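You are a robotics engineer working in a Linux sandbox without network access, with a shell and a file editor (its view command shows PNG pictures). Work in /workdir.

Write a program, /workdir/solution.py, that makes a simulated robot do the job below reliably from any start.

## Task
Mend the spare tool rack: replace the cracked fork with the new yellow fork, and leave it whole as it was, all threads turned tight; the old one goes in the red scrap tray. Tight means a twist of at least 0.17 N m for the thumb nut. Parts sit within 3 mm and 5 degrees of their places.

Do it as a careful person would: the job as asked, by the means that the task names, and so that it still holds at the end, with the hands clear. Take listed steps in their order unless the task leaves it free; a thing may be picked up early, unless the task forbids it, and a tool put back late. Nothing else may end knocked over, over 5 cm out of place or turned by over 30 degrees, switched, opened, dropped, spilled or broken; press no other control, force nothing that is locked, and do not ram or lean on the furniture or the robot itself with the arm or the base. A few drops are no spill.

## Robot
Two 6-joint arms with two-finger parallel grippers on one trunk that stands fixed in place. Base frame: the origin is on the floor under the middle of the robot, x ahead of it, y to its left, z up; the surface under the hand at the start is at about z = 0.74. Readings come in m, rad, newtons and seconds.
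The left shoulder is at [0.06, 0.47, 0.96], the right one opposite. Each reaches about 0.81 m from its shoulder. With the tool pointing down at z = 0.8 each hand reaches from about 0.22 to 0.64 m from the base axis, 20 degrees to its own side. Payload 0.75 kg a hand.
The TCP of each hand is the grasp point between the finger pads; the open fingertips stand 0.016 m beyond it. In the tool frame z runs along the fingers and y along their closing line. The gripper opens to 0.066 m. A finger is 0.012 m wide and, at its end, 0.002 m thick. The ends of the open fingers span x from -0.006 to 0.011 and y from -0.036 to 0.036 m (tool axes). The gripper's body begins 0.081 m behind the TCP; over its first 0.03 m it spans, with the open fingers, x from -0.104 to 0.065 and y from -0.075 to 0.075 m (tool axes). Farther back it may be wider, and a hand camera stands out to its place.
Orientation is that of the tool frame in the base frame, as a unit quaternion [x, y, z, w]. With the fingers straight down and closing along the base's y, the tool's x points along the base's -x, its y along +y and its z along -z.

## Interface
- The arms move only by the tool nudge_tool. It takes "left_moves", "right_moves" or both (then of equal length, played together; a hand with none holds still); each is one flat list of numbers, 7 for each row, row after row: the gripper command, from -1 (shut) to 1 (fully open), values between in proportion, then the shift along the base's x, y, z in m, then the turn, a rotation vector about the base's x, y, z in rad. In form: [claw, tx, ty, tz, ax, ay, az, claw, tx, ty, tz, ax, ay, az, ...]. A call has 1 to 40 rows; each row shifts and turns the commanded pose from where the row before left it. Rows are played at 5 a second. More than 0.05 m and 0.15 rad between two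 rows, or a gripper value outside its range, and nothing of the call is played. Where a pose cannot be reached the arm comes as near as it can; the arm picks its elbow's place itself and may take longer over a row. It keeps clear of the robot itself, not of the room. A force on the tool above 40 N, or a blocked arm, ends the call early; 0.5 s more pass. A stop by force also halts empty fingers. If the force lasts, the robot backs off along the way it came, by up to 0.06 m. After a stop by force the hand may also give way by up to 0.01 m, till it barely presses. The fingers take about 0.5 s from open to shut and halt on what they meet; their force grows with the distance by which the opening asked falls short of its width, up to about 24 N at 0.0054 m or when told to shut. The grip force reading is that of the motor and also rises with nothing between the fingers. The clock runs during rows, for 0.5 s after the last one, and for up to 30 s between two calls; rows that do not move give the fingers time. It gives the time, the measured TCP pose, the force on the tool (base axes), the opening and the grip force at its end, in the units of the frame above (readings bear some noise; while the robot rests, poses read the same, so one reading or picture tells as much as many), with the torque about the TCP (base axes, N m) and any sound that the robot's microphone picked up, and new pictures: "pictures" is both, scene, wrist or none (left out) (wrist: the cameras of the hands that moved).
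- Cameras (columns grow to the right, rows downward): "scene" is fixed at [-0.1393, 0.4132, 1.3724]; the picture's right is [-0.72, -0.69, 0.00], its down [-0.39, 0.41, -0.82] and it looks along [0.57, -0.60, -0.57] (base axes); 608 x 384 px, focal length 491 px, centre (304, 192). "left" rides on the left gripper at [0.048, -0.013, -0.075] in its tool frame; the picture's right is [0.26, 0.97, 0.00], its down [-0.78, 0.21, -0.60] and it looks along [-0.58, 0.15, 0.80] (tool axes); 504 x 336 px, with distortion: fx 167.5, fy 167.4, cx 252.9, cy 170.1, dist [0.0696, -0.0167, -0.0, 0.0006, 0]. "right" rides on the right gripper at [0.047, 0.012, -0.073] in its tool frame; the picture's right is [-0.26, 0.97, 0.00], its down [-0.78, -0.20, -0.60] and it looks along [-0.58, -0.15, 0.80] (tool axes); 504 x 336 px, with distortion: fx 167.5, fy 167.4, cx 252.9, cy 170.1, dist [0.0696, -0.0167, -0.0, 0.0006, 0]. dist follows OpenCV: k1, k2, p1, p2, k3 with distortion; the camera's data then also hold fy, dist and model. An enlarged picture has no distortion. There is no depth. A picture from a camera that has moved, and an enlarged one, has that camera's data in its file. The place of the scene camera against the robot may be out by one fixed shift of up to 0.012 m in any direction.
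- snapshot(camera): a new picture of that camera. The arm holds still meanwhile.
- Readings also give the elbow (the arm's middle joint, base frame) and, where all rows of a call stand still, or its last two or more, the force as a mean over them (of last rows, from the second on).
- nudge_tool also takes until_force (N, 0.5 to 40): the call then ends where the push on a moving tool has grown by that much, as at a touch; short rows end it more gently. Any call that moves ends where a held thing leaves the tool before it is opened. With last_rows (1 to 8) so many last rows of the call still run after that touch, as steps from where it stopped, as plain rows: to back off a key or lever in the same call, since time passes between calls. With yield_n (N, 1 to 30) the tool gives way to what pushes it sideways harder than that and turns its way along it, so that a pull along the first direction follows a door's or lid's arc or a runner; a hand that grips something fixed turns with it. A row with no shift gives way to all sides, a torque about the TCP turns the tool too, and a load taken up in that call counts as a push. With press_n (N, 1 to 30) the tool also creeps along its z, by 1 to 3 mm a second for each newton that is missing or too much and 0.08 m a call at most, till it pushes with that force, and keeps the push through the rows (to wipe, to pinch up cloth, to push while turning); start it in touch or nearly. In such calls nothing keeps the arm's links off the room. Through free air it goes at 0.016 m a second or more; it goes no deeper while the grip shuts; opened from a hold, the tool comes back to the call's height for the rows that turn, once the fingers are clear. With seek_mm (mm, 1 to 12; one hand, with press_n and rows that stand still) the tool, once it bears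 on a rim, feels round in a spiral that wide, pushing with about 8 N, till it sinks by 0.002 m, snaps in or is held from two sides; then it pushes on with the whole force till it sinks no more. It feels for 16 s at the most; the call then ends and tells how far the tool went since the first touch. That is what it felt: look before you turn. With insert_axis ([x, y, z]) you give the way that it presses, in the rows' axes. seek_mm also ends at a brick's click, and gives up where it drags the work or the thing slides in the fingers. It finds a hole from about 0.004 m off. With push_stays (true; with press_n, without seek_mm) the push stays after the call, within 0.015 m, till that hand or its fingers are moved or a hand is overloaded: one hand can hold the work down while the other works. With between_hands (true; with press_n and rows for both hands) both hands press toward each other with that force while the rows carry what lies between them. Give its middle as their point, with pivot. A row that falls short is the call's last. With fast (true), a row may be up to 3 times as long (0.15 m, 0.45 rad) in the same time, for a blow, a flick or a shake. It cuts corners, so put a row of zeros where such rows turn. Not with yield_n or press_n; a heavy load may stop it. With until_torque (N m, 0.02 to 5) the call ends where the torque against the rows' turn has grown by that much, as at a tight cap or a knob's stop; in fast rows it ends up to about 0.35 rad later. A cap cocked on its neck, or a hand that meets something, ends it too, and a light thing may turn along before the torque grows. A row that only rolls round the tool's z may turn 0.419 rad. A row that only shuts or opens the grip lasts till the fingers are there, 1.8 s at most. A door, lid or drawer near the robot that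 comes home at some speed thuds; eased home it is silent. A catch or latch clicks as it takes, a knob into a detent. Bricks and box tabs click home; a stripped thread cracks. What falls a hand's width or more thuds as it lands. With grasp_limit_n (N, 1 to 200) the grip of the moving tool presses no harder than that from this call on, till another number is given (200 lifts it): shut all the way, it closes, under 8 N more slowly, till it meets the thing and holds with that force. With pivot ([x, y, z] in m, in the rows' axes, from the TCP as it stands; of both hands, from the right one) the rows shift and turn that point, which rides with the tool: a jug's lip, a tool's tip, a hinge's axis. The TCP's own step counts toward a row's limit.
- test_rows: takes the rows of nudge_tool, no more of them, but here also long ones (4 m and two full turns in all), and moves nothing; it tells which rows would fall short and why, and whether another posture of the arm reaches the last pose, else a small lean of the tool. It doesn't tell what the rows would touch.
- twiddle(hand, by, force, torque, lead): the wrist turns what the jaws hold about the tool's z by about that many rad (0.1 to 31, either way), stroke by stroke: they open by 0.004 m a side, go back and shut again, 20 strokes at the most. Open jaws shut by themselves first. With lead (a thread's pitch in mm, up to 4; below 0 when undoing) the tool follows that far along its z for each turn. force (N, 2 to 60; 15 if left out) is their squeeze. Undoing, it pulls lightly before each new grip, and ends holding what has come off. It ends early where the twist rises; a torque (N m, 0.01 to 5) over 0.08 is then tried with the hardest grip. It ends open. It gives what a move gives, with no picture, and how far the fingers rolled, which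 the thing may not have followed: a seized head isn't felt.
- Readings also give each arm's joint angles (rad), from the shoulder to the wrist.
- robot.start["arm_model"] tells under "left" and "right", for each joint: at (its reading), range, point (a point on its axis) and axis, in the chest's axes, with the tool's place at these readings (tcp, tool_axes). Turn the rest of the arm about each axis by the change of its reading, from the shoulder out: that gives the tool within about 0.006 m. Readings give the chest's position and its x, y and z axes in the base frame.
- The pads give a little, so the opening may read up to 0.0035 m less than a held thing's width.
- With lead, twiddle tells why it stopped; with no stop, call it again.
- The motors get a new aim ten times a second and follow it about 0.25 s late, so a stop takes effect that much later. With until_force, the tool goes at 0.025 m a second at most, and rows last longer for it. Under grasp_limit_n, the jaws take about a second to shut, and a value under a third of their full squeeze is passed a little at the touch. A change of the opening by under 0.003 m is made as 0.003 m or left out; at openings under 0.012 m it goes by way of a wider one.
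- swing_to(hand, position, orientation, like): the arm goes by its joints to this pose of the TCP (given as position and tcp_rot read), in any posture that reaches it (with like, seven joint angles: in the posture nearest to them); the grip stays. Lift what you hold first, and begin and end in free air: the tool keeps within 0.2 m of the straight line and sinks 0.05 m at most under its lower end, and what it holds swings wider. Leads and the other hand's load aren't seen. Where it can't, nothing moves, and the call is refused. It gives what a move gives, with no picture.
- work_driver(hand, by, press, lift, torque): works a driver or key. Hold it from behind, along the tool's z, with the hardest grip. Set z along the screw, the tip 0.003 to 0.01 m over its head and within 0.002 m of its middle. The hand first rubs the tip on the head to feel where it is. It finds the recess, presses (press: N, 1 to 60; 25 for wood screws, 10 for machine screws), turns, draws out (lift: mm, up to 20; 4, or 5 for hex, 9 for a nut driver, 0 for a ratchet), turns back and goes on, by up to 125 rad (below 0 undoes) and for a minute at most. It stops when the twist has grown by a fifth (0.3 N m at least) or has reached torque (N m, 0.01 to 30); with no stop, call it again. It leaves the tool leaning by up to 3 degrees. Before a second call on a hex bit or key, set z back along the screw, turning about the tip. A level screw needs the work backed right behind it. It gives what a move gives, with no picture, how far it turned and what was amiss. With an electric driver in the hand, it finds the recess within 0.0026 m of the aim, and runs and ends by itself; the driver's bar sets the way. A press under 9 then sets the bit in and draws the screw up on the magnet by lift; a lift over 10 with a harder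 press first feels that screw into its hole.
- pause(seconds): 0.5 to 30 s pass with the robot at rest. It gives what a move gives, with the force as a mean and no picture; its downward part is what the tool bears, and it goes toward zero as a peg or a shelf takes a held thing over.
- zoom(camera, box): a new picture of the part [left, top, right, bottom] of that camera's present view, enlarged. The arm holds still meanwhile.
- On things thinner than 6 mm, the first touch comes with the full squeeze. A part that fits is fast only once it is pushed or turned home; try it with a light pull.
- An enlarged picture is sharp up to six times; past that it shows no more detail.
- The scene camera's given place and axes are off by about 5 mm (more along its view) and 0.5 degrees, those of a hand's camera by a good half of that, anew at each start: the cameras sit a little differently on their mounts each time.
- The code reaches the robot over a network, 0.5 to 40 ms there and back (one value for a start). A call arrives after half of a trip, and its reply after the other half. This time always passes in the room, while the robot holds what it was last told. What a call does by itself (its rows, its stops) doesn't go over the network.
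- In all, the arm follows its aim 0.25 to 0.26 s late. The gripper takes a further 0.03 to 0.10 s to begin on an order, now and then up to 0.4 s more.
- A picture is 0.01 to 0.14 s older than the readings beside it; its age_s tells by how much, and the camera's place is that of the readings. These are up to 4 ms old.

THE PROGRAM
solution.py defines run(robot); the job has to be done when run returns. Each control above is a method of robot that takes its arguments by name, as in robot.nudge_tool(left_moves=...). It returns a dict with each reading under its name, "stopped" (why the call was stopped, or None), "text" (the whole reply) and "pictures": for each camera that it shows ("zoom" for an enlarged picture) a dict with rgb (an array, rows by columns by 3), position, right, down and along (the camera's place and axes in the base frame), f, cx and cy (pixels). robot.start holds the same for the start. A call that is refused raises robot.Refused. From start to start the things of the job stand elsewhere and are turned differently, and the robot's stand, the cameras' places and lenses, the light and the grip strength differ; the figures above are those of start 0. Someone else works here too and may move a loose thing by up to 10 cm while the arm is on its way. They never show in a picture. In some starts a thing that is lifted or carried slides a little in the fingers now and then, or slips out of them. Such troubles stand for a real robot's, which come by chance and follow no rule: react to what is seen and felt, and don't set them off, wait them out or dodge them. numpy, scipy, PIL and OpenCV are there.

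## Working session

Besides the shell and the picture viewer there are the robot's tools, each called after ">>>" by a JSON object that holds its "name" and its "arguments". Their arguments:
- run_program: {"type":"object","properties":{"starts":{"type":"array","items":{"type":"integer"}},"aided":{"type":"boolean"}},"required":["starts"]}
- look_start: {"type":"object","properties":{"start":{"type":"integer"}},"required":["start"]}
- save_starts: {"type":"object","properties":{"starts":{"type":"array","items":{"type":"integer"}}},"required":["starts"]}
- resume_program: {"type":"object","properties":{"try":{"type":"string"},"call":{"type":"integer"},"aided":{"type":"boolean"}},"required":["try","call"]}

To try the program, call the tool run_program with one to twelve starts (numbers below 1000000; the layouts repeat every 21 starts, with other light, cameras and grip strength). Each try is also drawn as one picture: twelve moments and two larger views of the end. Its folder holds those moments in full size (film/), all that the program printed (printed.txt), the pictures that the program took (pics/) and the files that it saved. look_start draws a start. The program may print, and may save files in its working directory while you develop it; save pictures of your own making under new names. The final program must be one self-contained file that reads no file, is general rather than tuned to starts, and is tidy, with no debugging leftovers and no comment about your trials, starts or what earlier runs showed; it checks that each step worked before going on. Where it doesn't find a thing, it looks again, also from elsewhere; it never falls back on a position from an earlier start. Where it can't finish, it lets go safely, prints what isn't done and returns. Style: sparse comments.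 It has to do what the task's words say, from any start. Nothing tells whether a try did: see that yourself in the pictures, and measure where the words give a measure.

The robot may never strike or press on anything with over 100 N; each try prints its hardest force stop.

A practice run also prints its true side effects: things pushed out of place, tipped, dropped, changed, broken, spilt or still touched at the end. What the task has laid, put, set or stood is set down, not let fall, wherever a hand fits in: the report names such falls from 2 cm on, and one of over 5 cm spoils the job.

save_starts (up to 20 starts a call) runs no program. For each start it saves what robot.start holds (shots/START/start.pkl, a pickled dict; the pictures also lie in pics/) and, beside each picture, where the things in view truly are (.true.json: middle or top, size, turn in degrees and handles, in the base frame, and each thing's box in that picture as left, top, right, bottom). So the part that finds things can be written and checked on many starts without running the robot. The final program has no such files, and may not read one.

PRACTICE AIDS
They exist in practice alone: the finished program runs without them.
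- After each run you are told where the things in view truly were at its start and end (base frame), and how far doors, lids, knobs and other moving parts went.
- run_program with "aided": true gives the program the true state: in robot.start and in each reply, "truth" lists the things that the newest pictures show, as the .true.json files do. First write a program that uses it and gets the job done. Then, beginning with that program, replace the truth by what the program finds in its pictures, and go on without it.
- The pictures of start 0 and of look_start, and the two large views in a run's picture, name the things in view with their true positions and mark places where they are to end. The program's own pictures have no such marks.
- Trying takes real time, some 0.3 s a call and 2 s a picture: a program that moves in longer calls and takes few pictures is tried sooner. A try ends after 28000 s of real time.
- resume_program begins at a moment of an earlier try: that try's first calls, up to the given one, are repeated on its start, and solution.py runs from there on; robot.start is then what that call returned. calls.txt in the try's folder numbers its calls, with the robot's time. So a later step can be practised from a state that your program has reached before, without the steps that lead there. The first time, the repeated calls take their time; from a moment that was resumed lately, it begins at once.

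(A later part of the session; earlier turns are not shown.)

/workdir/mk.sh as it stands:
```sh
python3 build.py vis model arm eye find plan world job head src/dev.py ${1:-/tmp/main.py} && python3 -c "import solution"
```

```bash
cd /workdir && cat src/world.py src/find.py
```

```text
from collections import namedtuple
from find import *
from plan import *

# How far the hand can lean either way before one of its cameras meets the table (degrees).
TILTS = (-30, 46)
# How far a part may be from where it is thought to be.
LOOSE, IN_HAND = spread_of(.005, .005, .003, .015, .015, .06), spread_of(.003, .001, .003, .05, .1, .03)
ON_STUD, IN_FORK = spread_of(.0003, .0003, .003, .002, .002, .002), spread_of(.008, .001, .001, .01, .03, .001)
HANGING, BY_THE_ENDS = spread_of(.005, .005, .004, .04, .04, .001), spread_of(.003, .001, .003, .03, .02, .03)


class Grasp(namedtuple('Grasp', 'hand T width')):
    """A hand, the pose of its fingertips on a part, and the part's width there."""

    @property
    def opening(self):
        return min(self.width + .012, OPEN)


class Part:
    def __init__(self, name, meshes, home=None, width=0., grip=(0, 0, 0), depth=0., turns=(0,)):
        self.name, self.meshes, self.home, self.width = name, meshes, home, width
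        self.grip, self.depth, self.turns = shift(*grip), depth, turns
        self.T, self.mounted, self.hold, self.lie, self.awkward = home, home is not None, None, 0, False

    @property
    def height(self):
        return max(m.verts[:, 2].max() for m in self.meshes)

    @property
    def hand(self):
        return self.hold and self.hold.hand

    @property
    def pose(self):
        return self.hand.tip @ inv(self.hold.T) if self.hold else self.T

    @property
    def aloft(self):
        return self.pose[2, 3] > TABLE_Z / 2

    def rest(self, lie):
        self.lie = lie

    def items(self, T=np.eye(4)):
        return [(m, T) for m in self.meshes]

    def grasp(self, hand, tilt, azimuth=0):
        return Grasp(hand, self.grip @ tool((0, 0, 0), azimuth, tilt) @ shift(z=self.depth), self.width)


class Nut(Part):
    """A thumb nut; its frame stays level, and lie gives the degrees by which it has tipped over toward x."""

    def __init__(self, y):
        super().__init__('thumb nut', [NUT], shift(0, y, FORK_H + STRIP_H), .022, depth=.002)
        self.stroke, self.tight = None, True
        self.rest(0)

    def rest(self, lie):
        self.lie, self.meshes = lie, [NUT_SHAPES[lie]]
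        self.grip = shift(z=max(apply(NUT_LIES[lie], (0, 0, .009))[2], .0075))
        self.turns = range(0, 360, 180 if lie % 180 else 15)

    def grasp(self, hand, tilt, azimuth=0):
        """By its rim or, across a nut that lies on its side, by its two ends."""
        grasp = super().grasp(hand, tilt, azimuth)
        ends = self.lie == 90 and abs(azimuth % 180 - 90) < 45
        return Grasp(hand, shift(-.002) @ grasp.T, .014) if ends else grasp

    def tipping_grasps(self, hands):
        """Grasps that lean toward the nut's top far enough to set it down a quarter turn more upright."""
        tilts = TILTS[::-1] + (-15, 30, 0, 15) * (self.lie < 90)
        return [self.grasp(hand, tilt, a + 180 * (tilt > 0)) for tilt in tilts
                for a in ([0] if self.lie % 180 else self.turns) for hand in hands]

    def tip_up(self):
        T, lie = self.hold.T, max(self.lie - 90, 0)
        facing = turn(z=-np.arctan2(-T[1, 2], -T[0, 2]) * (self.lie == 180))
        self.hold = self.hold._replace(T=NUT_LIES[lie] @ inv(NUT_LIES[self.lie]) @ facing @ T)
        self.rest(lie)


class World(Rig):
    """What is known of the rack and the loose parts, in the frame of the cracked fork's station."""

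    def __init__(self, robot):
        super().__init__(robot)
        self.middle, self.orange = 0., {}
        self.old = Part('cracked fork', [OLD_FORK], shift(), .064, (-.005, 0, .0045))
        self.new = Part('new fork', [FORK], shift(), .064, (-.005, 0, .0045))
        self.strip = Part('clamp strip', DRILLED_STRIP, shift(0, 0, FORK_H), .062, (0, 0, .0045), 0, (0, 180))
        self.nuts = [Nut(STUD_Y), Nut(-STUD_Y)]
        self.holder = Part('tool holder', HOLDER, shift(SEAT_X), .03, (0, 0, .023), .008)
        self.tray = Part('scrap tray', TRAY)
        self.new.T, self.new.mounted = None, False
        self.parts = [self.old, self.new, self.strip, *self.nuts, self.holder, self.tray]

    def items(self, wanted):
        """The rack's fixed meshes and those of the wanted parts, with their poses."""
        out = [(m, shift(0, self.middle)) for m in (RAIL, BASE, TABLE_TOP)] + [(STUD, shift(0, y)) for y in (STUD_Y, -STUD_Y)]
        for y in self.middle + np.array([-PITCH, 0, PITCH]):
            out += station(y) if abs(y) > .01 else []
        return out + [item for p in self.parts if p.pose is not None and wanted(p) for item in p.items(p.pose)]

    def held(self, hand):
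        return [item for p in self.parts if p.hand is hand for item in p.items(inv(p.hold.T))]

    def in_hand(self, hand):
        return next((p for p in self.parts if p.hand is hand), None)

    def other(self, hand):
        return self.hands[hand is self.hands[0]]

    def things(self, *skip):
        """What stands on the table."""
        return Room([item for item in self.items(lambda p: not p.hold and p not in skip) if item[0] is not TABLE_TOP])

    def room(self, hand, *skip, alone=False, other_at=None, fine=False):
        parts = self.items(lambda p: p.hand is not hand and p not in skip) + [(PLATFORM, hand.base)]
        if fine:
            slices = [(m, T @ L) for mesh, T in parts if mesh is HOLDER[0] for m, L in HOLDER_SLICES]
            parts = [item for item in parts if item[0] not in HOLDER] + slices
        parts += [(m, shift(0, self.middle) @ L) for m, L in KEEP_OUT]
        if not alone:
            other = self.other(hand)
            q = other.q if other_at is None else other_at
            parts += [(m, other.tip_at(q)) for m in BODY_BOXES + [JAWS]] + [(FOREARM_BOX, other.base @ other.frames(q)[2])]
        return Room(parts)

    def open_room(self, hand, *skip, fine=False):
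        """The room once the other hand has made way, if it can."""
        return self.room(hand, *skip, alone=not self.held(self.other(hand)), fine=fine)

    def look(self, hand, least=.5):
        return hand.locate(self.items(lambda p: p.mounted), self.held(hand), least=least) > least

    def around(self, hand, part):
        """Everything but the part, as the hand's camera would see it."""
        hands = [hand] + [part.hand] * (part.hand is self.other(hand))
        jaws = [(m, h.tip @ L) for h in hands for m, L in fingers(h.width)]
        return self.items(lambda p: p is not part) + [(SHADE, shift(0, self.middle))] + jaws

    def close_up(self, hand, items, margin):
        P = apply(inv(hand.tip @ hand.mount), points_of(items))
        uv = P[:, :2] / np.maximum(P[:, 2:], .02)
        pad = margin / max(P[:, 2].min(), .04)
        low, high = np.clip([uv.min(0) - pad, uv.max(0) + pad], (-1.3, -1.), (1.3, .8)) * 168 + (252, 169)
        half = np.clip(max((high - low) / (3, 2)), 50, 150) * np.array([1.5, 1])
        centre = np.clip((low + high) / 2, half, (504, 336) - half)
        return hand.look([int(v) for v in np.r_[centre - half, centre + half]])

    def measure(self, hand, part, spread, margin=.012, firm=False):
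        """The part's pose by a close picture, and how well that fits; a farther pose has to fit clearly better."""
        views = [(self.close_up(hand, part.items(part.pose), margin), hand.tip @ hand.mount)]
        others, pivot = self.around(hand, part), part.hold.T if part.hold else part.grip
        refit = lambda T, scale, *reaches: fit(views, part.items(), T, spread * scale, others, reaches, pivot)[:2]
        better = lambda old, new: new if new[1] > old[1] + .08 else old
        best = refit(part.pose, .05, 8, 4, 3)
        best = better(refit(part.pose, 1e-6, 4), best) if firm else best
        best = better(best, refit(part.pose, 1, 30, 16, 8, 4, 3))
        # The holder's rings look alike, so it is also sought at other heights and leans.
        for lean in (0, -.2, .2, -.4, .4) if part is self.holder and part.hold else ():
            if not lean or best[1] < .45:
                seeds = [part.pose @ shift(x, 0, z) @ pivot @ turn(y=lean) @ inv(pivot)
                         for x in (0, -.004, .004) for z in np.linspace(-.008, .008, 5)]
                T = max((refit(seed, 1, 12, 8, 4, 3) for seed in seeds), key=lambda found: found[1])[0]
                best = better(best, refit(T, 1, 8, 6, 4, 3))
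        return best

    def travel(self, hand, T, width=None):
        for _ in range(3):
            hand.anchor()
            load = points_of(self.held(hand))
            path = self.room(hand).route(hand, T, max(hand.width, width or 0), load)
            done = hand.follow(joint_path([hand.q] + path, .016) if len(load) else path)
            self.check_hold(hand)
            if done:
                if gap(hand.tip, T)[0] > .008:
                    hand.swing(path[-1] - hand.lag(path[-1], 0))
                if width is not None:
                    hand.grip(width)
                return
        raise Trouble(f'the {hand.name} arm is blocked')

    def check_hold(self, hand):
        for part in self.parts:
            if part.hand is hand and hand.width < .4 * part.hold.width:
                part.T, part.hold, hand.load = part.pose, None, 0.
                raise Lost(part)

    def withdraw(self, hand):
        self.travel(hand, hand.base @ stand_by(hand))

    def make_way(self, hand):
        other = self.other(hand)
        if not self.held(other) and gap(other.read, stand_by(other))[0] > .08:
            self.withdraw(other)

    def find_rack(self, hand):
        forks = [(FORK, shift(0, k * PITCH)) for k in (-1, 0, 1)]
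        side, other = -hand.sign, self.other(hand)
        if other.name in self.orange:
            poses = [inv(hand.base) @ tool((x, self.middle + side * y, z), 15 * hand.sign, tilt)
                     for x, y, z, tilt in ((-.18, .05, .18, 30), (-.22, .1, .17, 40), (-.17, .12, .2, 20), (-.26, .03, .15, 50))]
        else:
            poses = [tool((x, side * y, z), 0, tilt) for x, y, z, tilt in
                     ((.29, .13, 1.06, 28), (.25, .25, 1.09, 20), (.3, 0, 1.06, 35), (.24, .13, 1.1, 15), (.3, .35, 1.08, 35))]
        calibrated = False
        for q in [hand.solve(T @ inv(TIP)) for T in poses]:
            if q[2] < LIMITS[2, 0] or not hand.swing(q):
                continue
            calibrated = calibrated or hand.calibrate()
            if not calibrated:
                continue
            view, best = hand.look(FULL), (.55, None)
            C, jaws = hand.read @ TIP @ hand.mount, [(m, hand.read @ TIP @ L) for m, L in fingers(hand.width)]
            for score, T in candidates(view, C, forks, RAIL_Z, (.15, .75, -.5, .5), np.radians(np.arange(-72, 73, 4)), jaws):
                if score > .12:
                    G, share, _ = fit([(view, C)], rack_parts(), T, spread_of(*[.02] * 3, *[.06] * 3), jaws, (24, 16, 10, 6, 3))
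                    best = max(best, (share, G), key=first)
            if best[1] is None:
                continue
            reds = np.array([redness(view, C, best[1] @ L) for _, L in forks])
            if np.isnan(reds).any() or reds.max() < np.median(reds) + .12:
                continue
            self.middle = (1 - reds.argmax()) * PITCH
            hand.base = inv(level(best[1], RAIL_Z) @ shift(0, -self.middle))
            seen = hand.base @ best[1] @ shift(0, -self.middle)
            if hand.locate(self.items(lambda p: p.mounted), view=view, guess=seen) > .55:
                self.orange[hand.name] = (reds.max() + np.median(reds)) / 2
                if other.name not in self.orange:
                    other.base = hand.base
                return True
        hand.swing(hand.solve(stand_by(hand)))
        return False

    def survey(self, hand, count):
        """Look at the rack from those postures in which the hand's pose is the least certain."""
        room = self.room(hand)
        poses = [tool((-.05, self.middle, 0), a * hand.sign, tilt) @ turn(z=roll) @ shift(z=-back)
                 for a in (-25, 15, 55) for tilt, back in ((12, .15), (35, .16), (58, .14)) for roll in (-1.2, 0, 1.2)]
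        poses = [T for T in poses if room.rate(hand, [T], OPEN) >= 1 and room.clearance(hand, hand.joints(T), OPEN) > .03]
        for _ in range(min(count, len(poses))):
            doubts = [hand.doubt(hand.solve(inv(hand.base) @ T @ inv(TIP)) - hand.x[6:12]) for T in poses]
            T = poses.pop(int(np.argmax(doubts)))
            if hand.joints(T) is not None:
                self.travel(hand, T)
                self.look(hand, .6)

    def spot(self, hand, part, view, floor=TABLE_Z):
        """Look in a picture for a loose part on the table, and for a nut also on the rail."""
        C, others, nut = hand.tip @ hand.mount, self.around(hand, part), part in self.nuts
        yaws = [0.] if nut else np.radians(np.arange(0, 360 / len(part.turns), 5))
        area = (-.25, .11, -.4 if nut else -.5, .37) if floor else (-.035, .028, self.middle - .16, self.middle + .16)
        best = 1.15, None
        for score, T in candidates(view, C, part.items(), floor, area, yaws, others):
            if score < .3:
                break
            G, share, _ = fit([(view, C)], part.items(), T, spread_of(.008, .008, .002, .01, .01, .08), others, (10, 6, 3))
            self.trace(f'spot {score:.2f} {share:.2f}', hand, hand.tip, part)
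            if part in (self.old, self.new) and (redness(view, C, G) > self.orange[hand.name]) != (part is self.old):
                continue
            best = max(best, (score + share * (share > .4), G), key=first)
        if best[1] is None:
            return nut and floor < 0 and self.spot(hand, part, view, 0.)
        part.T = level(best[1], floor)
        return True

    def look_for(self, hands, part, place):
        """Look for a part from above a place on the table, from the front if a fork hangs over that."""
        rooms, things = {hand: self.open_room(hand) for hand in hands}, self.things(part)
        target = np.array([*place, TABLE_Z + .01 if part.T is None else part.T[2, 3] + .01])
        for margin, tilt, azimuth, hand in product((.012, -1), (0, 10, 20, 30, 40), (0, 30, 60, -20), hands):
            T = tool((*place, TABLE_Z), azimuth * hand.sign, tilt) @ shift(z=-.22 / np.cos(np.radians(tilt)))
            sight = np.linspace(target, (T @ hand.mount)[:3, 3], 41)[3:]
            if (part not in self.nuts or things.distance(sight).min() > margin) and rooms[hand].rate(hand, [T], OPEN) > .7:
                self.make_way(hand)
                self.travel(hand, T, None if self.held(hand) else OPEN)
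                return self.spot(hand, part, hand.look(FULL))
        return False

    def search(self, hands, part):
        """Look over the table, at the last known place first, until a loose part is found."""
        near = np.array([-.17, self.middle]) if part.T is None else part.T[:2, 3]
        places, part.T = [np.clip(near, (-.19, -.42), (0, .3))], None
        part.rest(0)
        under_forks = [(-.055, y + self.middle) for y in (-.14, -.06, .06, .14) if part in self.nuts]
        for xs, y0, more in (((-.17, -.04), -.36, under_forks), ((-.22, -.1, .02), -.28, [])):
            grid = [(x, y + self.middle) for x in xs for y in np.arange(y0, .33, .16) if x < -.09 or abs(y) > .16]
            places += sorted(grid + more, key=lambda p: np.linalg.norm(p - near))
        for place in places:
            for again in range(4):
                if not self.look_for(hands, part, place):
                    break
                place, moved = part.T[:2, 3], np.linalg.norm(part.T[:2, 3] - place)
                if again and moved < .015:
                    if part in self.nuts:
                        self.examine(hands, part)
                    return
        raise Gone(f'the {part.name} is not to be seen')

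    def examine(self, hands, nut):
        """Tell from close pictures whether a nut stands, leans, lies on its side or lies on its head."""
        guesses, seen = [(lie, a) for lie in NUT_LIES for a in np.radians(range(0, 360, 20 if lie % 180 else 360))], {}
        for tilt, azimuth, hand in product((35, 20, 5, 48), (0, 45, -45, 90, -90), hands):
            T = tool(nut.T[:3, 3], azimuth * hand.sign, tilt) @ shift(z=-.055)
            if len(seen) < 3 and azimuth * hand.sign not in seen and self.open_room(hand).rate(hand, [T], OPEN) > .3:
                self.make_way(hand)
                self.travel(hand, T, None if self.held(hand) else OPEN)
                place = shift(*self.measure(hand, nut, LOOSE)[0][:2, 3], nut.T[2, 3])
                view, others = self.close_up(hand, nut.items(place), .012), self.around(hand, nut)
                seen[azimuth * hand.sign] = [match_nut(view, hand.tip @ hand.mount, place @ turn(z=yaw), lie, others)
                                             for lie, yaw in guesses]
        if seen:
            best = np.argmax([sum(found[k][0] for found in seen.values()) for k in range(len(guesses))])
            nut.T = level(max((found[best] for found in seen.values()), key=first)[1], nut.T[2, 3])
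            nut.rest(guesses[best][0])
            self.trace(f'true lie {nut.lie}', hand, hand.tip, nut)


class Gone(Trouble):
    pass


class Lost(Trouble):
    def __init__(self, part):
        super().__init__(f'the {part.name} is not where it should be')
        self.part = part


def stand_by(hand):
    return tool((.26, -.36 * hand.sign, 1.07), 0, 10)


def off_the_table(G, table=TABLE_Z):
    """The fingertips' pose, brought to a height and a lean that the table allows."""
    tilt = np.degrees(np.arctan2(-G[2, 0], -G[2, 2]))
    return raised(G, max(table + .002 - G[2, 3], 0)) @ turn(y=np.radians(tilt - np.clip(tilt, *TILTS)))


def level(T, z):
    return shift(*T[:2, 3], z) @ turn(z=np.arctan2(T[1, 0], T[0, 0]))
from model import *

CELL, UNSEEN = .0025, .3


def likeness(view, look, hidden):
    """How much each pixel looks like the material rather than like the table, from 0 to 1."""
    table = ~hidden & (view.yellow > .2) & (view.yellow < .7)
    lighter, redder, warmer = (image - (np.median(image[table]) if table.any() else 0)
                               for image in (view.bright, view.red - .6 * view.yellow, view.red + view.yellow))
    if look == RED:
        like = (redder - .12) / .12
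    elif look == DARK:
        like = np.minimum((-warmer - .1) / .15, (.3 - lighter) / .2)
    else:
        like = np.minimum((view.yellow + .3 * np.clip(lighter, 0, 1) - .52) / .2, (1. - view.red) / .2)
    return np.where(hidden, UNSEEN, np.clip(like, 0, 1)).astype(np.float32)


def stencil(parts, yaw):
    """Kernel that weighs the parts, seen from above, against a band around them."""
    size = int(max(np.linalg.norm(apply(L, m.verts)[:, :2], axis=1).max() for m, L in parts) / CELL) + 12
    inner = np.zeros((2 * size + 1,) * 2, np.uint8)
    for mesh, L in parts:
        P = apply(turn(z=yaw) @ L, mesh.verts)[:, :2] / CELL + size
        for face in mesh.faces:
            cv2.fillPoly(inner, [np.round(P[face] * 16).astype(np.int32)], 1, shift=4)
    band = cv2.dilate(inner, None, iterations=max(4, int(np.sqrt(inner.sum()) / 5) - 1)) - inner
    inner = cv2.erode(inner, np.ones((2, 2), np.uint8))
    return (inner / inner.sum() - band / band.sum()).astype(np.float32)


def covered(view, C, others, look, z):
    """The pixels in which other things may hide a part of this look at height z, or be taken for it."""
    index, near = render(view, [(m, inv(C) @ L) for m, L in others])
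    looks = np.array([m.look for m, _ in others] + [TABLE])[index]
    rays = (np.dstack(np.mgrid[:view.h, :view.w][::-1]) - view.c) / view.f
    low = C[2, 3] + (rays @ C[2, :2] + C[2, 2]) / np.maximum(near, 1) < z + .04
    plain = (looks == TABLE) | (look == BRASS) & low & np.isin(looks, (WHITE, DARK))
    return cv2.dilate(np.uint8(~plain), np.ones((7, 7), np.uint8)) > 0


def candidates(view, C, parts, z, area, yaws, others):
    """Scores and poses, best first, at which level parts with their base at height z match the picture."""
    hidden = covered(view, C, others, parts[0][0].look, z)
    xs, ys = np.arange(*area[:2], CELL), np.arange(*area[2:], CELL)
    height = z + .6 * max(m.verts[:, 2].max() for m, _ in parts)
    P = apply(inv(C), np.stack([*np.meshgrid(xs, ys), np.full((len(ys), len(xs)), height)], -1))
    uv = np.clip(view.project(P), -10, 2000).astype(np.float32)
    plan = cv2.remap(likeness(view, parts[0][0].look, hidden), uv[..., 0], uv[..., 1], cv2.INTER_LINEAR,
                     borderValue=UNSEEN)
    scores = np.array([cv2.filter2D(plan, -1, stencil(parts, yaw), borderType=cv2.BORDER_CONSTANT) for yaw in yaws])
    best, out = scores.max(0), []
    for _ in range(3):
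        j, i = np.unravel_index(best.argmax(), best.shape)
        out.append((best[j, i], shift(xs[i], ys[j], z) @ turn(z=yaws[scores[:, j, i].argmax()])))
        best[max(j - 8, 0):j + 9, max(i - 8, 0):i + 9] = -1
    return out


def bore_contrast(view, T):
    """How dark the bore shows in the nearer end of a nut at T in the camera's frame."""
    a, end = np.linspace(0, 2 * np.pi, 16, endpoint=False), .014 * (T[:3, 2] @ T[:3, 3] < 0)
    rings = np.array([np.c_[r * np.cos(a), r * np.sin(a), np.full(16, end)] for r in (.001, .002, .004, .005)])
    light = map_coordinates(view.bright, view.project(apply(T, rings)).T[::-1], order=1, mode='nearest').mean(0)
    return light[2:].mean() - light[:2].mean()


def match_nut(view, C, T, lie, others):
    """How well a nut that lies in this way near T explains a close picture, and its pose."""
    fits = [fit([(view, C)], [(NUT_SHAPES[lie], shift())], shift(*step) @ T, spread_of(.005, .005, .003, .01, .01, .2),
                others, (12, 8, 4, 3), shift(z=.009)) for step in ((0, 0), (.003, 0), (-.003, 0), (0, .003), (0, -.003))]
    G, share, _ = max(fits, key=lambda found: found[1])
    return share + .3 * bore_contrast(view, inv(C) @ G @ NUT_LIES[lie]), G


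def redness(view, C, T):
    """The hue of the plate of a fork at T: the redder, the higher."""
    spots = np.array([(x, y, FORK_H) for x in (-.034, -.028, -.022, -.016) for y in (-.026, -.019, -.012, .012, .019, .026)])
    uv = view.project(apply(inv(C) @ T, spots))
    red, yellow = (map_coordinates(im, uv.T[::-1], order=1, mode='constant') for im in (view.red, view.yellow))
    seen = yellow > .45
    return np.median(red[seen] / yellow[seen]) if seen.sum() > 3 else np.nan
```

```bash
cd /workdir && cat src/dev.py src/head.py | head -100; sed -n 285,305p runs/059_start168/calls.txt | cut -c1-200; tail -30 runs/059_start168/printed.txt | cut -c1-250
```

```text
class Dev(Job):
    def trace(self,what,hand,G,part):
        s='%3d %5.0f %-9s %s w%.1f'%(self.robot.n,self.robot.t,what,off(hand,G),hand.width*1000)
        if what.split()[0] in TRUE and getattr(self,'rack',None) is not None:
            self.robot.snapshot(camera=hand.name); c={'cracked fork':(-.018,0,.0045),'new fork':(-.018,0,.0045),'clamp strip':(0,0,.004),'thumb nut':(0,0,.007),'tool holder':(0,0,.004)}[part.name]
            P=part.pose@shift(*c); s+=' | %s | %s'%(fmt(P),tru(self,{'new fork':'yellow fork'}.get(part.name,part.name),P[:3,3],.03))
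        print(s)
    def persist(self,step,*a):
        t=time.process_time(); name=step.__name__+'_'+'_'.join(getattr(x,'name','').split(' ')[0] for x in a[:1])
        print('=== %s call %d t %.0f'%(name,self.robot.n,self.robot.t)); dump(self,'%d_%s'%(self.robot.n,name)); super().persist(step,*a)
    def keep(self,hand,part=None,T=None):
        items=self.items(lambda p:p is not part)+(part.items(T) if part else [])+[(m,hand.tip@L) for m,L in fingers(hand.width)]
        CAMS[self.robot.n]=(hand.tip@hand.mount,[(REG[id(m)],L) for m,L in items],hand.tip); pickle.dump(CAMS,open('cams.pkl','wb'))
    def spot(self,hand,part,view,*a):
        ok=super().spot(hand,part,view,*a); print('    spot',self.robot.n,part.name,ok and fmt(part.T)); self.keep(hand); return ok
    def measure(self,hand,part,*a,**k):
        T,share=super().measure(hand,part,*a,**k); self.keep(hand,part,T); print('    measure',self.robot.n,part.name,'%.2f'%share,fmt(inv(part.pose@part.grip)@T@part.grip)); return T,share
    def look(self,hand,least=.5):
        T=hand.tip; share=hand.locate(self.items(lambda p: p.mounted), self.held(hand), least=least); self.keep(hand); print('    look',self.robot.n,'%.2f'%share,off(hand,T)); return share>least
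CAMS={}; REG={id(eval(k)):k for k in 'NUT_SHAPES[0] NUT_SHAPES[47] NUT_SHAPES[90] NUT_SHAPES[180] FORK OLD_FORK STRIP NUT STUD RAIL BASE TABLE_TOP'.split()+['HOLDER[%d]'%i for i in range(len(HOLDER))]+['TRAY[%d]'%i for i in range(5)]+['DRILLED_STRIP[%d]'%i for i in range(3)]+['FINGERS[%d][%d]'%(s,i) for s in(-1,1) for i in range(3)]}
TRUE={'held','lies','pulled','out','parked','down','over','probe','seat','true'}
import builtins, traceback
LOG=[]
def print(*a,**k):
    s=' '.join(str(x) for x in a); LOG.append(s); open('log.txt','a').write(s+'\n')
def run(robot):
    t=time.process_time()
    try: main(robot)
    except Exception as e: print(traceback.format_exc()); LOG.append(repr(e))
    builtins.print(LOG[-1][:200],'| cpu',int(time.process_time()-t))
def _wrap():
    follow,play,swing=Arm.follow,Arm.play,Arm.swing
    def rec(**k): pickle.dump(k,open('servo.pkl','ab'))
    def f(self,path,*a,**k): self._aim=(np.array(path),k); r=follow(self,path,*a,**k); self._aim=None; return r
    def p(self,steps,**k):
        q0,c0,tr=self.q.copy(),self.cmd.copy(),self.trim.copy(); r=play(self,steps,**k)
        rec(n=self.rig.robot.n,t=self.rig.robot.t,name=self.name,q0=q0,c0=c0,trim=tr,steps=np.array([s[0] for s in steps]),q=self.q.copy(),cmd=self.cmd.copy(),aim=getattr(self,'_aim',None),ok=r,load=self.load,force=self.force,width=self.width,text=self.rig.robot.last['text'][:300],tip=self.tip); return r
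    def s(self,q):
        q0,c0=self.q.copy(),self.cmd.copy(); r=swing(self,q); rec(n=self.rig.robot.n,t=self.rig.robot.t,name=self.name,q0=q0,c0=c0,q=self.q.copy(),cmd=self.cmd.copy(),swing=True); return r
    Arm.follow,Arm.play,Arm.swing=f,p,s
_wrap()
import base64, pickle, time, zlib
np.set_printoptions(precision=1, suppress=True, linewidth=170)
def fmt(T):
    v=untwist(T); return '%s %s'%(v[:3]*1000, np.degrees(v[3:]))
def off(a,T):
    return '%s %s'%((a.tip[:3,3]-T[:3,3])*1000, np.degrees(untwist(a.tip@inv(T))[3:]))
class Spy:
    def __init__(self,robot,n=0):
        self.r,self.start,self.Refused,self.n,self.t,self.truth=robot,robot.start,robot.Refused,n,0,{}
        self.last=robot.start
    def __getattr__(self,k):
        def f(**a):
            self.n+=1; r=getattr(self.r,k)(**a); self.t=r.get('time_s',self.t); self.last=r
            if 'sound' in r['text'] or 'heard' in r['text']: print('   SOUND',self.n,[l for l in r['text'].split('\n') if 'sound' in l or 'heard' in l])
            return r
        return f
def truerack(robot):
    f=[t for t in robot.start.get('truth',[]) if t['name']=='cracked fork']
    return pose(None,f[0]['centre'])@turn(z=np.radians(f[0]['yaw']-90))@shift(.018,0,-.004) if f else None
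def tru(w,name,near=None,r=.05):
    out=[]
    if getattr(w,'rack',None) is None: return out
    for t in w.robot.last.get('truth',[]):
        if 'centre' not in t: continue
        c=apply(inv(w.rack),t['centre'])
        if name in t['name'] and (near is None or np.linalg.norm(c[:2]-near[:2])<r):
            out.append('%s yaw %.0f tilt %s'%(c*1000,(t['yaw']-np.degrees(np.arctan2(w.rack[1,0],w.rack[0,0]))-90+180)%360-180,t['tilt']))
    return out
PLAIN=(int,float,bool,str,np.ndarray,np.generic,tuple,dict,type(None))
def dump(w,name=None):
    objs=[w]+w.hands+w.parts
    ix=lambda v:[i for i,x in enumerate(objs) if x is v][0]
    def enc(o): return {k:(('@',ix(v)) if any(v is x for x in objs) else ('G',ix(v.hand),v.T,v.width) if isinstance(v,Grasp) else v) for k,v in o.__dict__.items() if k not in ('_aim','reply','grip','home','width','depth','turns','height') and (isinstance(v,PLAIN) or any(v is x for x in objs))}
    pickle.dump((w.robot.n,[enc(o) for o in objs]),open('ck_%s.pkl'%(name or w.robot.n),'wb'))
def restore(cls,robot,blob):
    n,st=pickle.loads(zlib.decompress(base64.b64decode(blob)))
    spy=Spy(robot,n); fake=dict(robot.start); z=dict(rgb=np.zeros((8,8,3),np.uint8),f=1,cx=1,cy=1,right=[1,0,0],down=[0,1,0],along=[0,0,1],position=[0,0,0])
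    fake['pictures']={'left':z,'right':z}
    if 'left_position' not in fake: fake.update(robot.pause(seconds=.5)); fake['pictures']={'left':z,'right':z}; spy.n+=1
    spy.start=fake; w=cls(spy); objs=[w]+w.hands+w.parts
    for o,d in zip(objs,st):
        for k,v in d.items():
            tag=v[0] if isinstance(v,tuple) and v and isinstance(v[0],str) else None
            setattr(o,k,objs[v[1]] if tag=='@' else Grasp(objs[v[1]],*v[2:]) if tag=='G' else v)
    for h in w.hands: h.note(fake)
    for n in w.nuts: n.rest(n.lie)
    for h in w.hands: h.swing(h.q-h.lag(h.q,0))
    return w
285 612.0 s nudge_tool
286 617.4 s nudge_tool
287 618.7 s nudge_tool
288 620.1 s nudge_tool
289 621.4 s nudge_tool
290 622.2 s swing_to
291 625.9 s nudge_tool
292 627.3 s nudge_tool
293 628.6 s nudge_tool
294 630.8 s nudge_tool
295 631.8 s pause
296 631.9 s zoom
297 638.8 s nudge_tool
298 639.6 s swing_to
299 644.4 s nudge_tool
300 646.3 s nudge_tool
301 647.4 s pause
302 647.4 s zoom
303 650.5 s nudge_tool
304 651.3 s nudge_tool
305 652.3 s pause
right hand: stopped in row 28 (right hand): the held thing left the tool; the commanded pose is now the measured one
the thumb nut is not where it should be
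Giving up: the thumb nut is not to be seen
Not done: the cracked fork is not in the scrap tray; the new fork is not on the rack; the thumb nuts are not both tight
```

```bash
cd /workdir && cat src/arm.py src/eye.py src/plan.py src/main.py src/top.txt
```

```text
import numpy as np
from scipy.spatial.transform import Rotation as Rot
from vis import *

UPPER, FOREARM, HAND = np.array([.06, 0, .3]), .3, .1997
LIMITS = np.array([[-3.0, 3.0], [-1.75, 1.17], [.5, 3.0], [-2.9, 2.9], [.15, 2.12], [-3.0, 3.0]])
STIFFNESS = np.array([43, 265, 227, 78, 37, 10.4])
LEVERS = np.array([.55, .55, .4, .2, .2, .05])
WRIST_TO_TOOL = turn(y=np.pi / 2)
OPEN = .066


class Trouble(Exception):
    pass


def between(A, B, t):
    v = Rot.from_matrix(B[:3, :3] @ A[:3, :3].T).as_rotvec()
    return pose(turn(*t * v)[:3, :3] @ A[:3, :3], A[:3, 3] + t * (B[:3, 3] - A[:3, 3]))


def gap(A, B):
    d = untwist(inv(A) @ B)
    return np.linalg.norm(d[:3]), np.linalg.norm(d[3:])


class Chain:
    def __init__(self, name):
        self.name, self.sign = name, -1 if name == 'left' else 1
        self.shoulder = np.array([.06, -.47 * self.sign, .96])

    def frames(self, q):
        s = self.sign
        steps = [turn(y=q[1]), shift(*UPPER) @ turn(y=q[2] - np.pi / 2), shift(FOREARM) @ turn(x=s * q[3]),
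                 turn(y=q[4]), turn(x=s * q[5])]
        out = [pose(None, self.shoulder) @ turn(z=s * q[0])]
        for step in steps:
            out.append(out[-1] @ step)
        return out

    def fk(self, q):
        return self.frames(q)[-1] @ shift(HAND) @ WRIST_TO_TOOL

    def torques(self, q, force, reach=HAND):
        """Joint torques of a force (base axes) that acts this far from the wrist."""
        F, s = self.frames(q), self.sign
        axes = [s * F[0][:3, 2], F[1][:3, 1], F[2][:3, 1], s * F[3][:3, 0], F[4][:3, 1], s * F[5][:3, 0]]
        return (np.cross(apply(F[5], (reach, 0, 0)) - np.array(F)[:, :3, 3], force) * axes).sum(1)

    def solve(self, T):
        v = T[:3, 3] - HAND * T[:3, 2] - self.shoulder
        upper, offset = np.linalg.norm(UPPER), np.arctan2(UPPER[0], UPPER[2])
        bend = np.arccos(np.clip((v @ v - upper ** 2 - FOREARM ** 2) / (2 * upper * FOREARM), -1, 1))
        rise = np.arctan2(v[2], np.hypot(*v[:2])) \
            + np.arctan2(FOREARM * np.sin(bend), upper + FOREARM * np.cos(bend))
        waist, lean, elbow = np.arctan2(v[1], v[0]), np.pi / 2 - rise - offset, bend + offset
        A = (inv(turn(z=waist) @ turn(y=lean + elbow - np.pi / 2)) @ T @ inv(WRIST_TO_TOOL))[:3, :3]
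        return np.array([self.sign * waist, lean, elbow, self.sign * np.arctan2(A[1, 0], -A[2, 0]),
                         np.arccos(np.clip(A[0, 0], -1, 1)), self.sign * np.arctan2(A[0, 1], A[0, 2])])


class Arm(Chain):
    """Steers an arm by its joints, making up for their sag and friction."""

    def __init__(self, rig, name):
        super().__init__(name)
        self.rig, self.claw, self.load = rig, 1., 0.
        self.trim = np.zeros((2, 6))
        self.note(rig.robot.start)
        self.cmd, self.nudges = self.q.copy(), 0

    def note(self, reply):
        get = lambda key: reply[f'{self.name}_{key}']
        self.read = pose(Rot.from_quat(get('tcp_rot')).as_matrix(), get('position'))
        self.q, self.width, self.force = self.solve(self.read), get('width'), np.array(get('ft_force'))
        self.torque = np.array(get('torque'))

    def lag(self, q, way):
        """How far each joint stays beyond its command when it goes up (1), down (-1) or stands (0)."""
        lever = self.torques(q, (0, 0, -1), .1)
        middle = MM * (np.array([0, -2, 7, 0, 0, 0]) + np.array([0, 53, 0, 60, 30, 0]) * lever)
        half = MM * (np.array([2.3, 5, 9, 4, 5.5, 4.5]) + np.array([0, 30, 0, 0, 0, 0]) * abs(lever))
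        weight = self.torques(q, (0, 0, -self.load)) / STIFFNESS
        return middle + weight - way * half + (1 + way) / 2 * self.trim[0] + (1 - way) / 2 * self.trim[1]

    def swing(self, q):
        """Go to q by the joints; False if the robot refuses, as it does close to the other hand."""
        T = self.fk(q)
        try:
            self.rig.call('swing_to', hand=self.name, position=T[:3, 3].tolist(), like=np.insert(q, 2, 0).tolist(),
                          orientation=Rot.from_matrix(T[:3, :3]).as_quat().tolist())
        except Trouble:
            return False
        self.cmd, self.nudges = q.copy(), 0
        return True

    def anchor(self):
        """Give the command afresh, since small errors add up from one nudge to the next."""
        if self.nudges > 4:
            self.swing(self.cmd)

    def play(self, steps, **options):
        """Play (joint command, opening) steps; False if the robot stopped early."""
        rows, last = [], self.fk(self.cmd)
        for q, width in steps:
            T = self.fk(q)
            d, a = T[:3, 3] - last[:3, 3], Rot.from_matrix(T[:3, :3] @ last[:3, :3].T).as_rotvec()
            n = int(max(np.linalg.norm(d) / .048, np.linalg.norm(a) / .145)) + 1
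            self.claw = self.claw if width is None else float(np.clip(2 * width / OPEN - 1, -1, 1))
            rows += [([self.claw, *np.round(d / n, 7), *np.round(a / n, 7)], q)] * n
            last = T
        for k in range(0, len(rows), 40):
            flat = [float(x) for row, _ in rows[k:k + 40] for x in row]
            reply = self.rig.call('nudge_tool', **{self.name + '_moves': flat}, pictures='none', **options)
            self.cmd, self.nudges = rows[k:k + 40][-1][1].copy(), self.nudges + 1
            if reply['stopped']:
                print(f'{self.name} hand: {reply["stopped"]}')
                self.cmd = self.q.copy()
                self.swing(self.q - self.lag(self.q, 0))
                return False
        return True

    def steps(self, path, force=(0, 0, 0), slack=.0003):
        """Commands that take the joints along a path, and the way each joint last went."""
        out, q, way = [], self.q, np.zeros(6)
        for k, aim in enumerate(path):
            ahead = path[min(k + 2, len(path) - 1)] - q
            new = np.where((abs(ahead) * LEVERS > slack) | (way * ahead > 0), np.sign(ahead), 0)
            push = self.torques(aim, force) / STIFFNESS
            if k == 0:
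                out.append((q - self.lag(q, new) + push, None))
            way, q = new, np.where(new * (aim - q) > 0, aim, q)
            out.append((q - self.lag(q, way) + push, None))
        return out, way

    def follow(self, path, rest=2, learn=0., force=(0, 0, 0), slack=.0003, width=None, **options):
        steps, way = self.steps(path, force, slack)
        first = [] if width is None else [(self.cmd, width)]
        done = self.play(first + steps + steps[-1:] * rest, **options)
        if done:
            miss = np.clip(self.q - path[-1], -.01, .01)
            self.trim = np.clip(self.trim + learn * miss * [way > 0, way < 0], -.018, .018)
        return done

    def grip(self, width, **options):
        self.play([(self.cmd, width)], **options)
        return self.width

    def relax(self):
        self.play([(self.q - self.lag(self.q, 0), None)])
from arm import *
from model import *

FULL, WIDE, TIPS = (20, 0, 484, 309), (60, 10, 444, 266), (170, 90, 340, 203)
TIP = shift(.003, 0, .016)
# What the motors' readings may be off by: the rack's pose, the joints' zeros, their give, the hand's seat, and play.
DOUBT = np.array([.02, .02, .006, .005, .005, .06] + [.03] * 6 + [.01, .05, .03, .03]
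                 + [.0007, .0007, .002] + [.005] * 3 + [.001] * 3 + [.0045] * 3)


def tool(p, azimuth=0, tilt=0):
    """Pose of the fingertips at p, the hand leaning by tilt toward -x turned by azimuth (degrees)."""
    return pose(None, p) @ turn(z=np.radians(azimuth)) @ turn(y=np.pi - np.radians(tilt))


class Hand(Arm):
    """An arm that learns from its camera where its fingertips truly are in the rack's frame."""

    def __init__(self, rig, name):
        super().__init__(rig, name)
        self.mount, self.base = inv(self.read @ TIP) @ View(rig.robot.start['pictures'][name]).T, np.eye(4)
        self.x, self.P, self.seen_at = np.zeros(len(DOUBT)), np.diag(DOUBT ** 2), self.q

    def tip_at(self, q, x=None):
        x = self.x if x is None else x
        give = np.r_[0, x[12:16], 0] * self.torques(q, (0, 0, -1), .1)
        return twist(x[:6]) @ self.base @ self.fk(q + x[6:12] + give) @ TIP @ twist(x[16:22] + x[22:] * self.nearness(q))

    def nearness(self, q):
        return np.exp(-np.sum(np.square(q - self.seen_at)) / .3)

    @property
    def tip(self):
        return self.tip_at(self.q)

    def joints(self, T):
        """The joint readings that put the fingertips at T, or None."""
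        aim = inv(twist(self.x[:6]) @ self.base)
        exact = self.solve(aim @ T @ inv(TIP))
        if exact[2] < LIMITS[2, 0] - .05:
            return None
        q = exact - self.x[6:12]
        for _ in range(2):
            q = q + exact - self.solve(aim @ self.tip_at(q) @ inv(TIP))
        return q if (q > LIMITS[:, 0]).all() and (q < LIMITS[:, 1]).all() else None

    def path(self, poses):
        out = [self.joints(T) for T in poses]
        if any(q is None for q in out):
            raise Trouble('a pose is out of reach')
        return out

    def line(self, T, step=.02, start=None):
        start = self.tip if start is None else start
        d, a = gap(start, T)
        n = int(max(d / step, a / (6 * step))) + 1
        return [between(start, T, (k + 1) / n) for k in range(n)]

    def move(self, T, step=.02, **options):
        return self.follow(self.path(self.line(T, step)), **options)

    def settle(self, T, tolerance=.0008, point=(0, 0, 0), tries=6):
        """Move to T in free air until a point of the hand is within the tolerance."""
        miss = lambda: np.linalg.norm(apply(self.tip, point) - apply(T, point))
        for _ in range(tries):
            self.anchor()
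            if miss() < tolerance and gap(self.tip, T)[1] < 15 * tolerance:
                break
            self.move(T, .006 if miss() < .03 else .02, learn=.35 if miss() < .03 else 0, slack=tolerance / 2)
        return miss()

    def sink(self, T, tolerance=.0007):
        """Come down onto T in free air, so that the joints can go on downward without turning back."""
        for _ in range(4):
            self.move(raised(T, .005), .004, learn=.2)
            self.anchor()
            self.move(T, .003, learn=.4)
            if np.linalg.norm((self.tip - T)[:3, 3] * (1, 1, .3)) < tolerance:
                break

    def look(self, box=WIDE):
        """An enlarged picture, with fresh readings, since the arms creep while they rest."""
        self.rig.call('pause', seconds=.5)
        return View(self.rig.robot.zoom(camera=self.name, box=list(box))['pictures']['zoom'])

    def calibrate(self):
        """Find how the camera sits on its mount by the outline of the open fingers."""
        views, best = [(self.look(TIPS), self.mount)], (.8, None)
        aside = 0, .004, -.004, .008, -.008
        for seed in product(aside, aside, (0, .008, -.008)):
            if best[0] < .93:
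                K, share, _ = fit(views, fingers(self.width), pose(None, self.mount[:3, :3] @ seed),
                                  spread_of(*[.005] * 3, *[.003] * 3), reaches=(36, 24, 12, 6, 3, 3), pivot=self.mount)
                best = max(best, (share, K), key=first)
        if best[1] is not None:
            self.mount = inv(best[1]) @ self.mount
        return best[1] is not None

    def jacobian(self, q):
        back = inv(self.tip_at(q))
        return np.array([untwist(back @ self.tip_at(q, self.x + 1e-5 * e)) / 1e-5 for e in np.eye(len(DOUBT))]).T

    def doubt(self, q):
        J = self.jacobian(q)
        return np.sqrt(np.diag(J @ self.P @ J.T) @ [1, 1, 1, .01, .01, .01])

    def locate(self, parts, held=(), view=None, least=.55, guess=None):
        """Correct the hand's own pose by a picture of the rack; returns how well the picture fitted."""
        view = view or self.look()
        keep = np.r_[np.ones(22), np.full(6, .9 * self.nearness(self.q))]
        self.x, self.P = self.x * keep, self.P * np.outer(keep, keep) + np.diag((1 - keep ** 2) * DOUBT ** 2)
        self.seen_at = self.q
        T, J = self.tip, self.jacobian(self.q)
        S = J @ self.P @ J.T
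        others = [(m, T @ L) for m, L in fingers(self.width) + list(held)]
        sure = guess is not None or self.doubt(self.q) < .003
        for reaches in [(10, 5, 3)] * int(sure) + [(30, 20, 12, 6, 3), (50, 36, 24, 16, 10, 6, 3)]:
            G, share, left = fit([(view, T @ self.mount)], parts, np.eye(4), S, others, reaches, T, guess)
            if share > least:
                gain = self.P @ J.T @ np.linalg.inv(S)
                self.x = self.x + gain @ untwist(inv(T) @ inv(G) @ T)
                self.P = self.P - gain @ (S - left) @ gain.T
                break
        return share


class Rig:
    def __init__(self, robot):
        self.robot = robot
        self.hands = [Hand(self, name) for name in ('left', 'right')]

    def call(self, control, **arguments):
        try:
            reply = getattr(self.robot, control)(**arguments)
        except self.robot.Refused as refusal:
            raise Trouble(f'the robot refuses: {refusal}') from None
        for hand in self.hands:
            hand.note(reply)
        return reply
from itertools import cycle, islice, product
from eye import *


def shell(mesh, step=.018):
    """Points on the surface of a mesh's bounding box."""
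    low, high = mesh.verts.min(0), mesh.verts.max(0)
    P = np.stack(np.meshgrid(*[np.linspace(a, b, int((b - a) / step) + 2) for a, b in zip(low, high)]), -1).reshape(-1, 3)
    return P[((P == low) | (P == high)).any(1)]


def points_of(parts):
    return np.concatenate([np.zeros((0, 3))] + [apply(L, shell(m)) for m, L in parts])


BODY_BOXES = [box(*size, UNKNOWN) for size in ((-25, 31, -75, 75, -124, -97), (-115, -25, -24, 24, -166, -108),
                                                (31, 62, -26, 26, -116, -86), (-35, 35, -35, 35, -250, -124))]
BODY = np.concatenate([shell(m, step) for m, step in zip(BODY_BOXES, (.016, .02, .012, .03))])
JAWS, FOREARM_BOX = box(-26, 25, -50, 50, -97, 0, UNKNOWN), box(-30, 330, -35, 35, -35, 35, UNKNOWN)
FINGER_POINTS = np.concatenate([shell(box(*size, UNKNOWN), step) for size, step in (
    ((-10, 7, 1, 9, -15.1, -15), .016), ((-16, 10, 3, 16, -30.1, -30), .016), ((-26, 25, 4, 27, -97, -54), .022))])
# The instruction board behind the rack and the neighbouring job to its right.
KEEP_OUT = [(box(0, 100, -220, 220, -130, 350, UNKNOWN), shift(.076) @ turn(y=.48)),
            (box(55, 200, -220, 220, -105, -40, UNKNOWN), np.eye(4)),
            (box(-250, 300, -900, -470, -105, 30, UNKNOWN), np.eye(4))]
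PLATFORM = box(-300, 185, -800, 800, 0, 835, UNKNOWN)
# A tool holder as a stack of octagons, for where its bounding boxes are too coarse.
HOLDER_SLICES = [(box(-r, r, -.41 * r, .41 * r, low, high, UNKNOWN), turn(z=k * np.pi / 4)) for k in range(4)
                 for r, low, high in ((5, -75, -42), (17, -42, -5), (23, -5, 12), (15, 12, 40), (11, 40, 54), (8.5, 54, 82))]


class Room:
    """Obstacles as boxes, and an arm's distance from them."""

    def __init__(self, parts):
        low, high = (np.array([f(m.verts, axis=0) for m, _ in parts]) for f in (np.min, np.max))
        back = np.array([inv(L) for _, L in parts])
        self.axes = back[:, :3, :3].reshape(-1, 3).T.astype(np.float32)
        self.offset = (back[:, :3, 3] - (low + high) / 2).ravel().astype(np.float32)
        self.half = ((high - low) / 2).ravel().astype(np.float32)

    def distance(self, P):
        d = (np.abs(P.astype(np.float32) @ self.axes + self.offset) - self.half).reshape(len(P), -1, 3)
        outside = np.maximum(d, 0)
        square = np.einsum('ijk,ijk->ij', outside, outside).min(1, initial=1)
        return np.sqrt(square) if square.all() else np.sqrt(square) + np.minimum(d.max(2).min(1), 0)

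    def clearance(self, hand, q, width, extra=()):
        """Least distance of the hand, its forearm and extra points of the hand from the obstacles."""
        T, F = hand.tip_at(q), hand.frames(q)
        jaw = FINGER_POINTS + (0, width / 2, 0)
        P = apply(T, np.concatenate([jaw, jaw * (1, -1, 1), BODY, np.reshape(extra, (-1, 3))]))
        forearm = apply(T @ inv(F[5] @ shift(HAND) @ WRIST_TO_TOOL @ TIP), np.linspace(F[2][:3, 3], F[3][:3, 3], 8))
        d = self.distance(np.concatenate([P, forearm]))
        return min(2 * d[:2 * len(jaw)].min(), d[2 * len(jaw):-8].min(), d[-8:].min() - .04)

    def rate(self, hand, poses, width, margin=.003):
        """Above 0 if the hand can take all these poses; 1 if it does so with ease."""
        score = 1.
        for T in poses:
            q = hand.joints(T)
            if q is None:
                return 0.
            score = min(score, (q[2] - LIMITS[2, 0]) / .2, (q - LIMITS[:, 0]).min() / .2, (LIMITS[:, 1] - q).min() / .2,
                        (self.clearance(hand, q, width) - margin) / .01)
            if score <= 0:
                return 0.
        return score

    def route(self, hand, T, width, extra=()):
        """Joint path to T that keeps clear of the obstacles."""
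        goal = hand.path([T])[0]
        tips = np.array([(x, y * (width / 2 + .002), 0) for x in (-.005, .005) for y in (-1, 1)])
        extra = np.concatenate([tips, np.reshape(extra, (-1, 3))])
        ends = [(q, self.clearance(hand, q, width, extra) - .001) for q in (hand.q, goal)]
        need = lambda q: min(.015, *[room + .15 * np.linalg.norm((q - end) * LEVERS) for end, room in ends])
        best = -.008, None
        for poses in detours(hand.tip, T):
            path = joint_path([q for q in (hand.q, *map(hand.joints, poses), goal) if q is not None])
            spare = 1.
            for q in path:
                spare = min(spare, self.clearance(hand, q, width, extra) - need(q))
                if spare <= best[0]:
                    break
            if spare >= 0:
                return path
            best = max(best, (spare, path), key=first)
        if best[1] is None:
            raise Trouble('there is no free way')
        return best[1]


def detours(start, goal):
    """Poses to go by: first higher ones nearer to the robot, then any."""
    lift = lambda A, x, z: shift(min(x - A[0, 3], 0), 0, max(z - A[2, 3], 0)) @ A
    for x, z in [(1, -1)] + [(x, z) for z in (-.06, -.02, .03, .08, .13, .18) for x in (1, -.16, -.21)]:
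        legs = [[lift(A, 1, z), A @ shift(z=-.05), lift(A, x, -1) if x < 0 else shift(-.04) @ A] for A in (start, goal)]
        for A, B in product(*legs):
            yield A, lift(A, x, z), lift(B, x, z), B
    for near, far, last in np.random.default_rng(0).uniform((-.1, -.1, 0), (.05, .1, .15), (500, 3, 3)):
        yield shift(*near / 2) @ start, shift(*2 * far) @ between(start, goal, .5), shift(*last / 2) @ goal


def joint_path(stops, step=.025):
    path = []
    for a, b in zip(stops, stops[1:]):
        length = max(np.linalg.norm((b - a) * LEVERS), abs(b - a).max() * step / .12)
        if length > 1e-4:
            path += list(np.linspace(a, b, int(length / step) + 2)[1:])
    return path or stops[-1:]
from job import *


def run(robot):
    job = Job(robot)
    try:
        job.mend()
    except Exception as trouble:
        print(f'Giving up: {trouble}')
        job.give_up()
    print('Not done: ' + '; '.join(job.undone()) if job.undone() else 'The rack is mended.')
"""Replaces the cracked fork of the tool rack.

One hand holds the tool holder aside while the other undoes the thumb nuts, swaps the forks and clamps the new one.
Both hands learn where they truly are by fitting a model of the rack to their cameras' pictures.
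"""
```

```bash
cd /workdir && cp solution.py /tmp/solution_keep.py && cmp solution.py final_v2.py; (echo "N=296; RACK=(.465,.003,.845); SIDE=1; GONE=[0]; NEW=(.338,-.046,.744,69); LAST=(0,.022,.03)"; cat /tmp/main_nb.py) > /tmp/main.py && sh mk.sh && grep -n "^from itertools\|^import" solution.py | head
```

```text
2:from itertools import cycle, islice, product
4:import base64, pickle, time, zlib
5:import builtins, traceback
6:import cv2
7:import numpy as np
```

>>> {"name": "resume_program", "arguments": {"try": "059_start168", "call": 296, "aided": true}}

```text
start 168: the program ran to its end; ended at 840 s after 133 calls; force stops 0; side effects: spare holder is still touched; picture: runs/061_start168/film.png
truly, at the start (base frame, m): yellow fork middle [0.447, 0.111, 0.849], turned 90.0 degrees; clamp strip middle [0.465, 0.111, 0.858], turned -90.0 degrees; spare tool holder middle [0.408, 0.111, 0.849], turned -90.0 degrees; yellow fork middle [0.34, 0.101, 0.744], turned 54.0 degrees; clamp strip middle [0.465, 0.003, 0.858], turned -90.0 degrees; spare tool holder middle [0.408, 0.003, 0.849], turned -90.0 degrees; yellow fork middle [0.447, -0.106, 0.849], turned 90.0 degrees; clamp strip middle [0.465, -0.106, 0.858], turned -90.0 degrees; spare tool holder middle [0.408, -0.106, 0.849], turned -90.0 degrees; thumb nut middle [0.465, 0.134, 0.869], turned -90.0 degrees; thumb nut middle [0.465, 0.09, 0.869], turned -90.0 degrees; thumb nut middle [0.465, 0.025, 0.869], turned -90.0 degrees; thumb nut middle [0.465, -0.019, 0.869], turned -90.0 degrees; thumb nut middle [0.465, -0.083, 0.869], turned -90.0 degrees; thumb nut middle [0.465, -0.127, 0.869], turned -90.0 degrees; cracked fork middle [0.447, 0.003, 0.849], turned 90.0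 degrees
truly, at the end (base frame, m): yellow fork middle [0.447, 0.111, 0.849], turned 90.0 degrees; clamp strip middle [0.465, 0.111, 0.858], turned -90.0 degrees; spare tool holder middle [0.408, 0.111, 0.849], turned -90.0 degrees; yellow fork middle [0.338, -0.046, 0.744], turned 69.0 degrees; clamp strip middle [0.465, 0.003, 0.858], turned -90.0 degrees; spare tool holder middle [0.296, 0.284, 0.869], turned -92.0 degrees; yellow fork middle [0.447, -0.106, 0.849], turned 90.0 degrees; clamp strip middle [0.465, -0.106, 0.858], turned -90.0 degrees; spare tool holder middle [0.408, -0.106, 0.849], turned -90.0 degrees; thumb nut middle [0.465, 0.134, 0.869], turned -90.0 degrees; thumb nut middle [0.465, 0.09, 0.869], turned -90.0 degrees; thumb nut middle [0.465, -0.019, 0.869], turned -90.0 degrees; thumb nut middle [0.465, -0.083, 0.869], turned -90.0 degrees; thumb nut middle [0.465, -0.127, 0.869], turned -90.0 degrees; cracked fork middle [0.447, 0.003, 0.849], turned 90.0 degrees; red scrap tray top [0.368, -0.277, 0.744], turned -90.0 degrees
Gone('the thumb nut is not to be seen') | cpu 19
```

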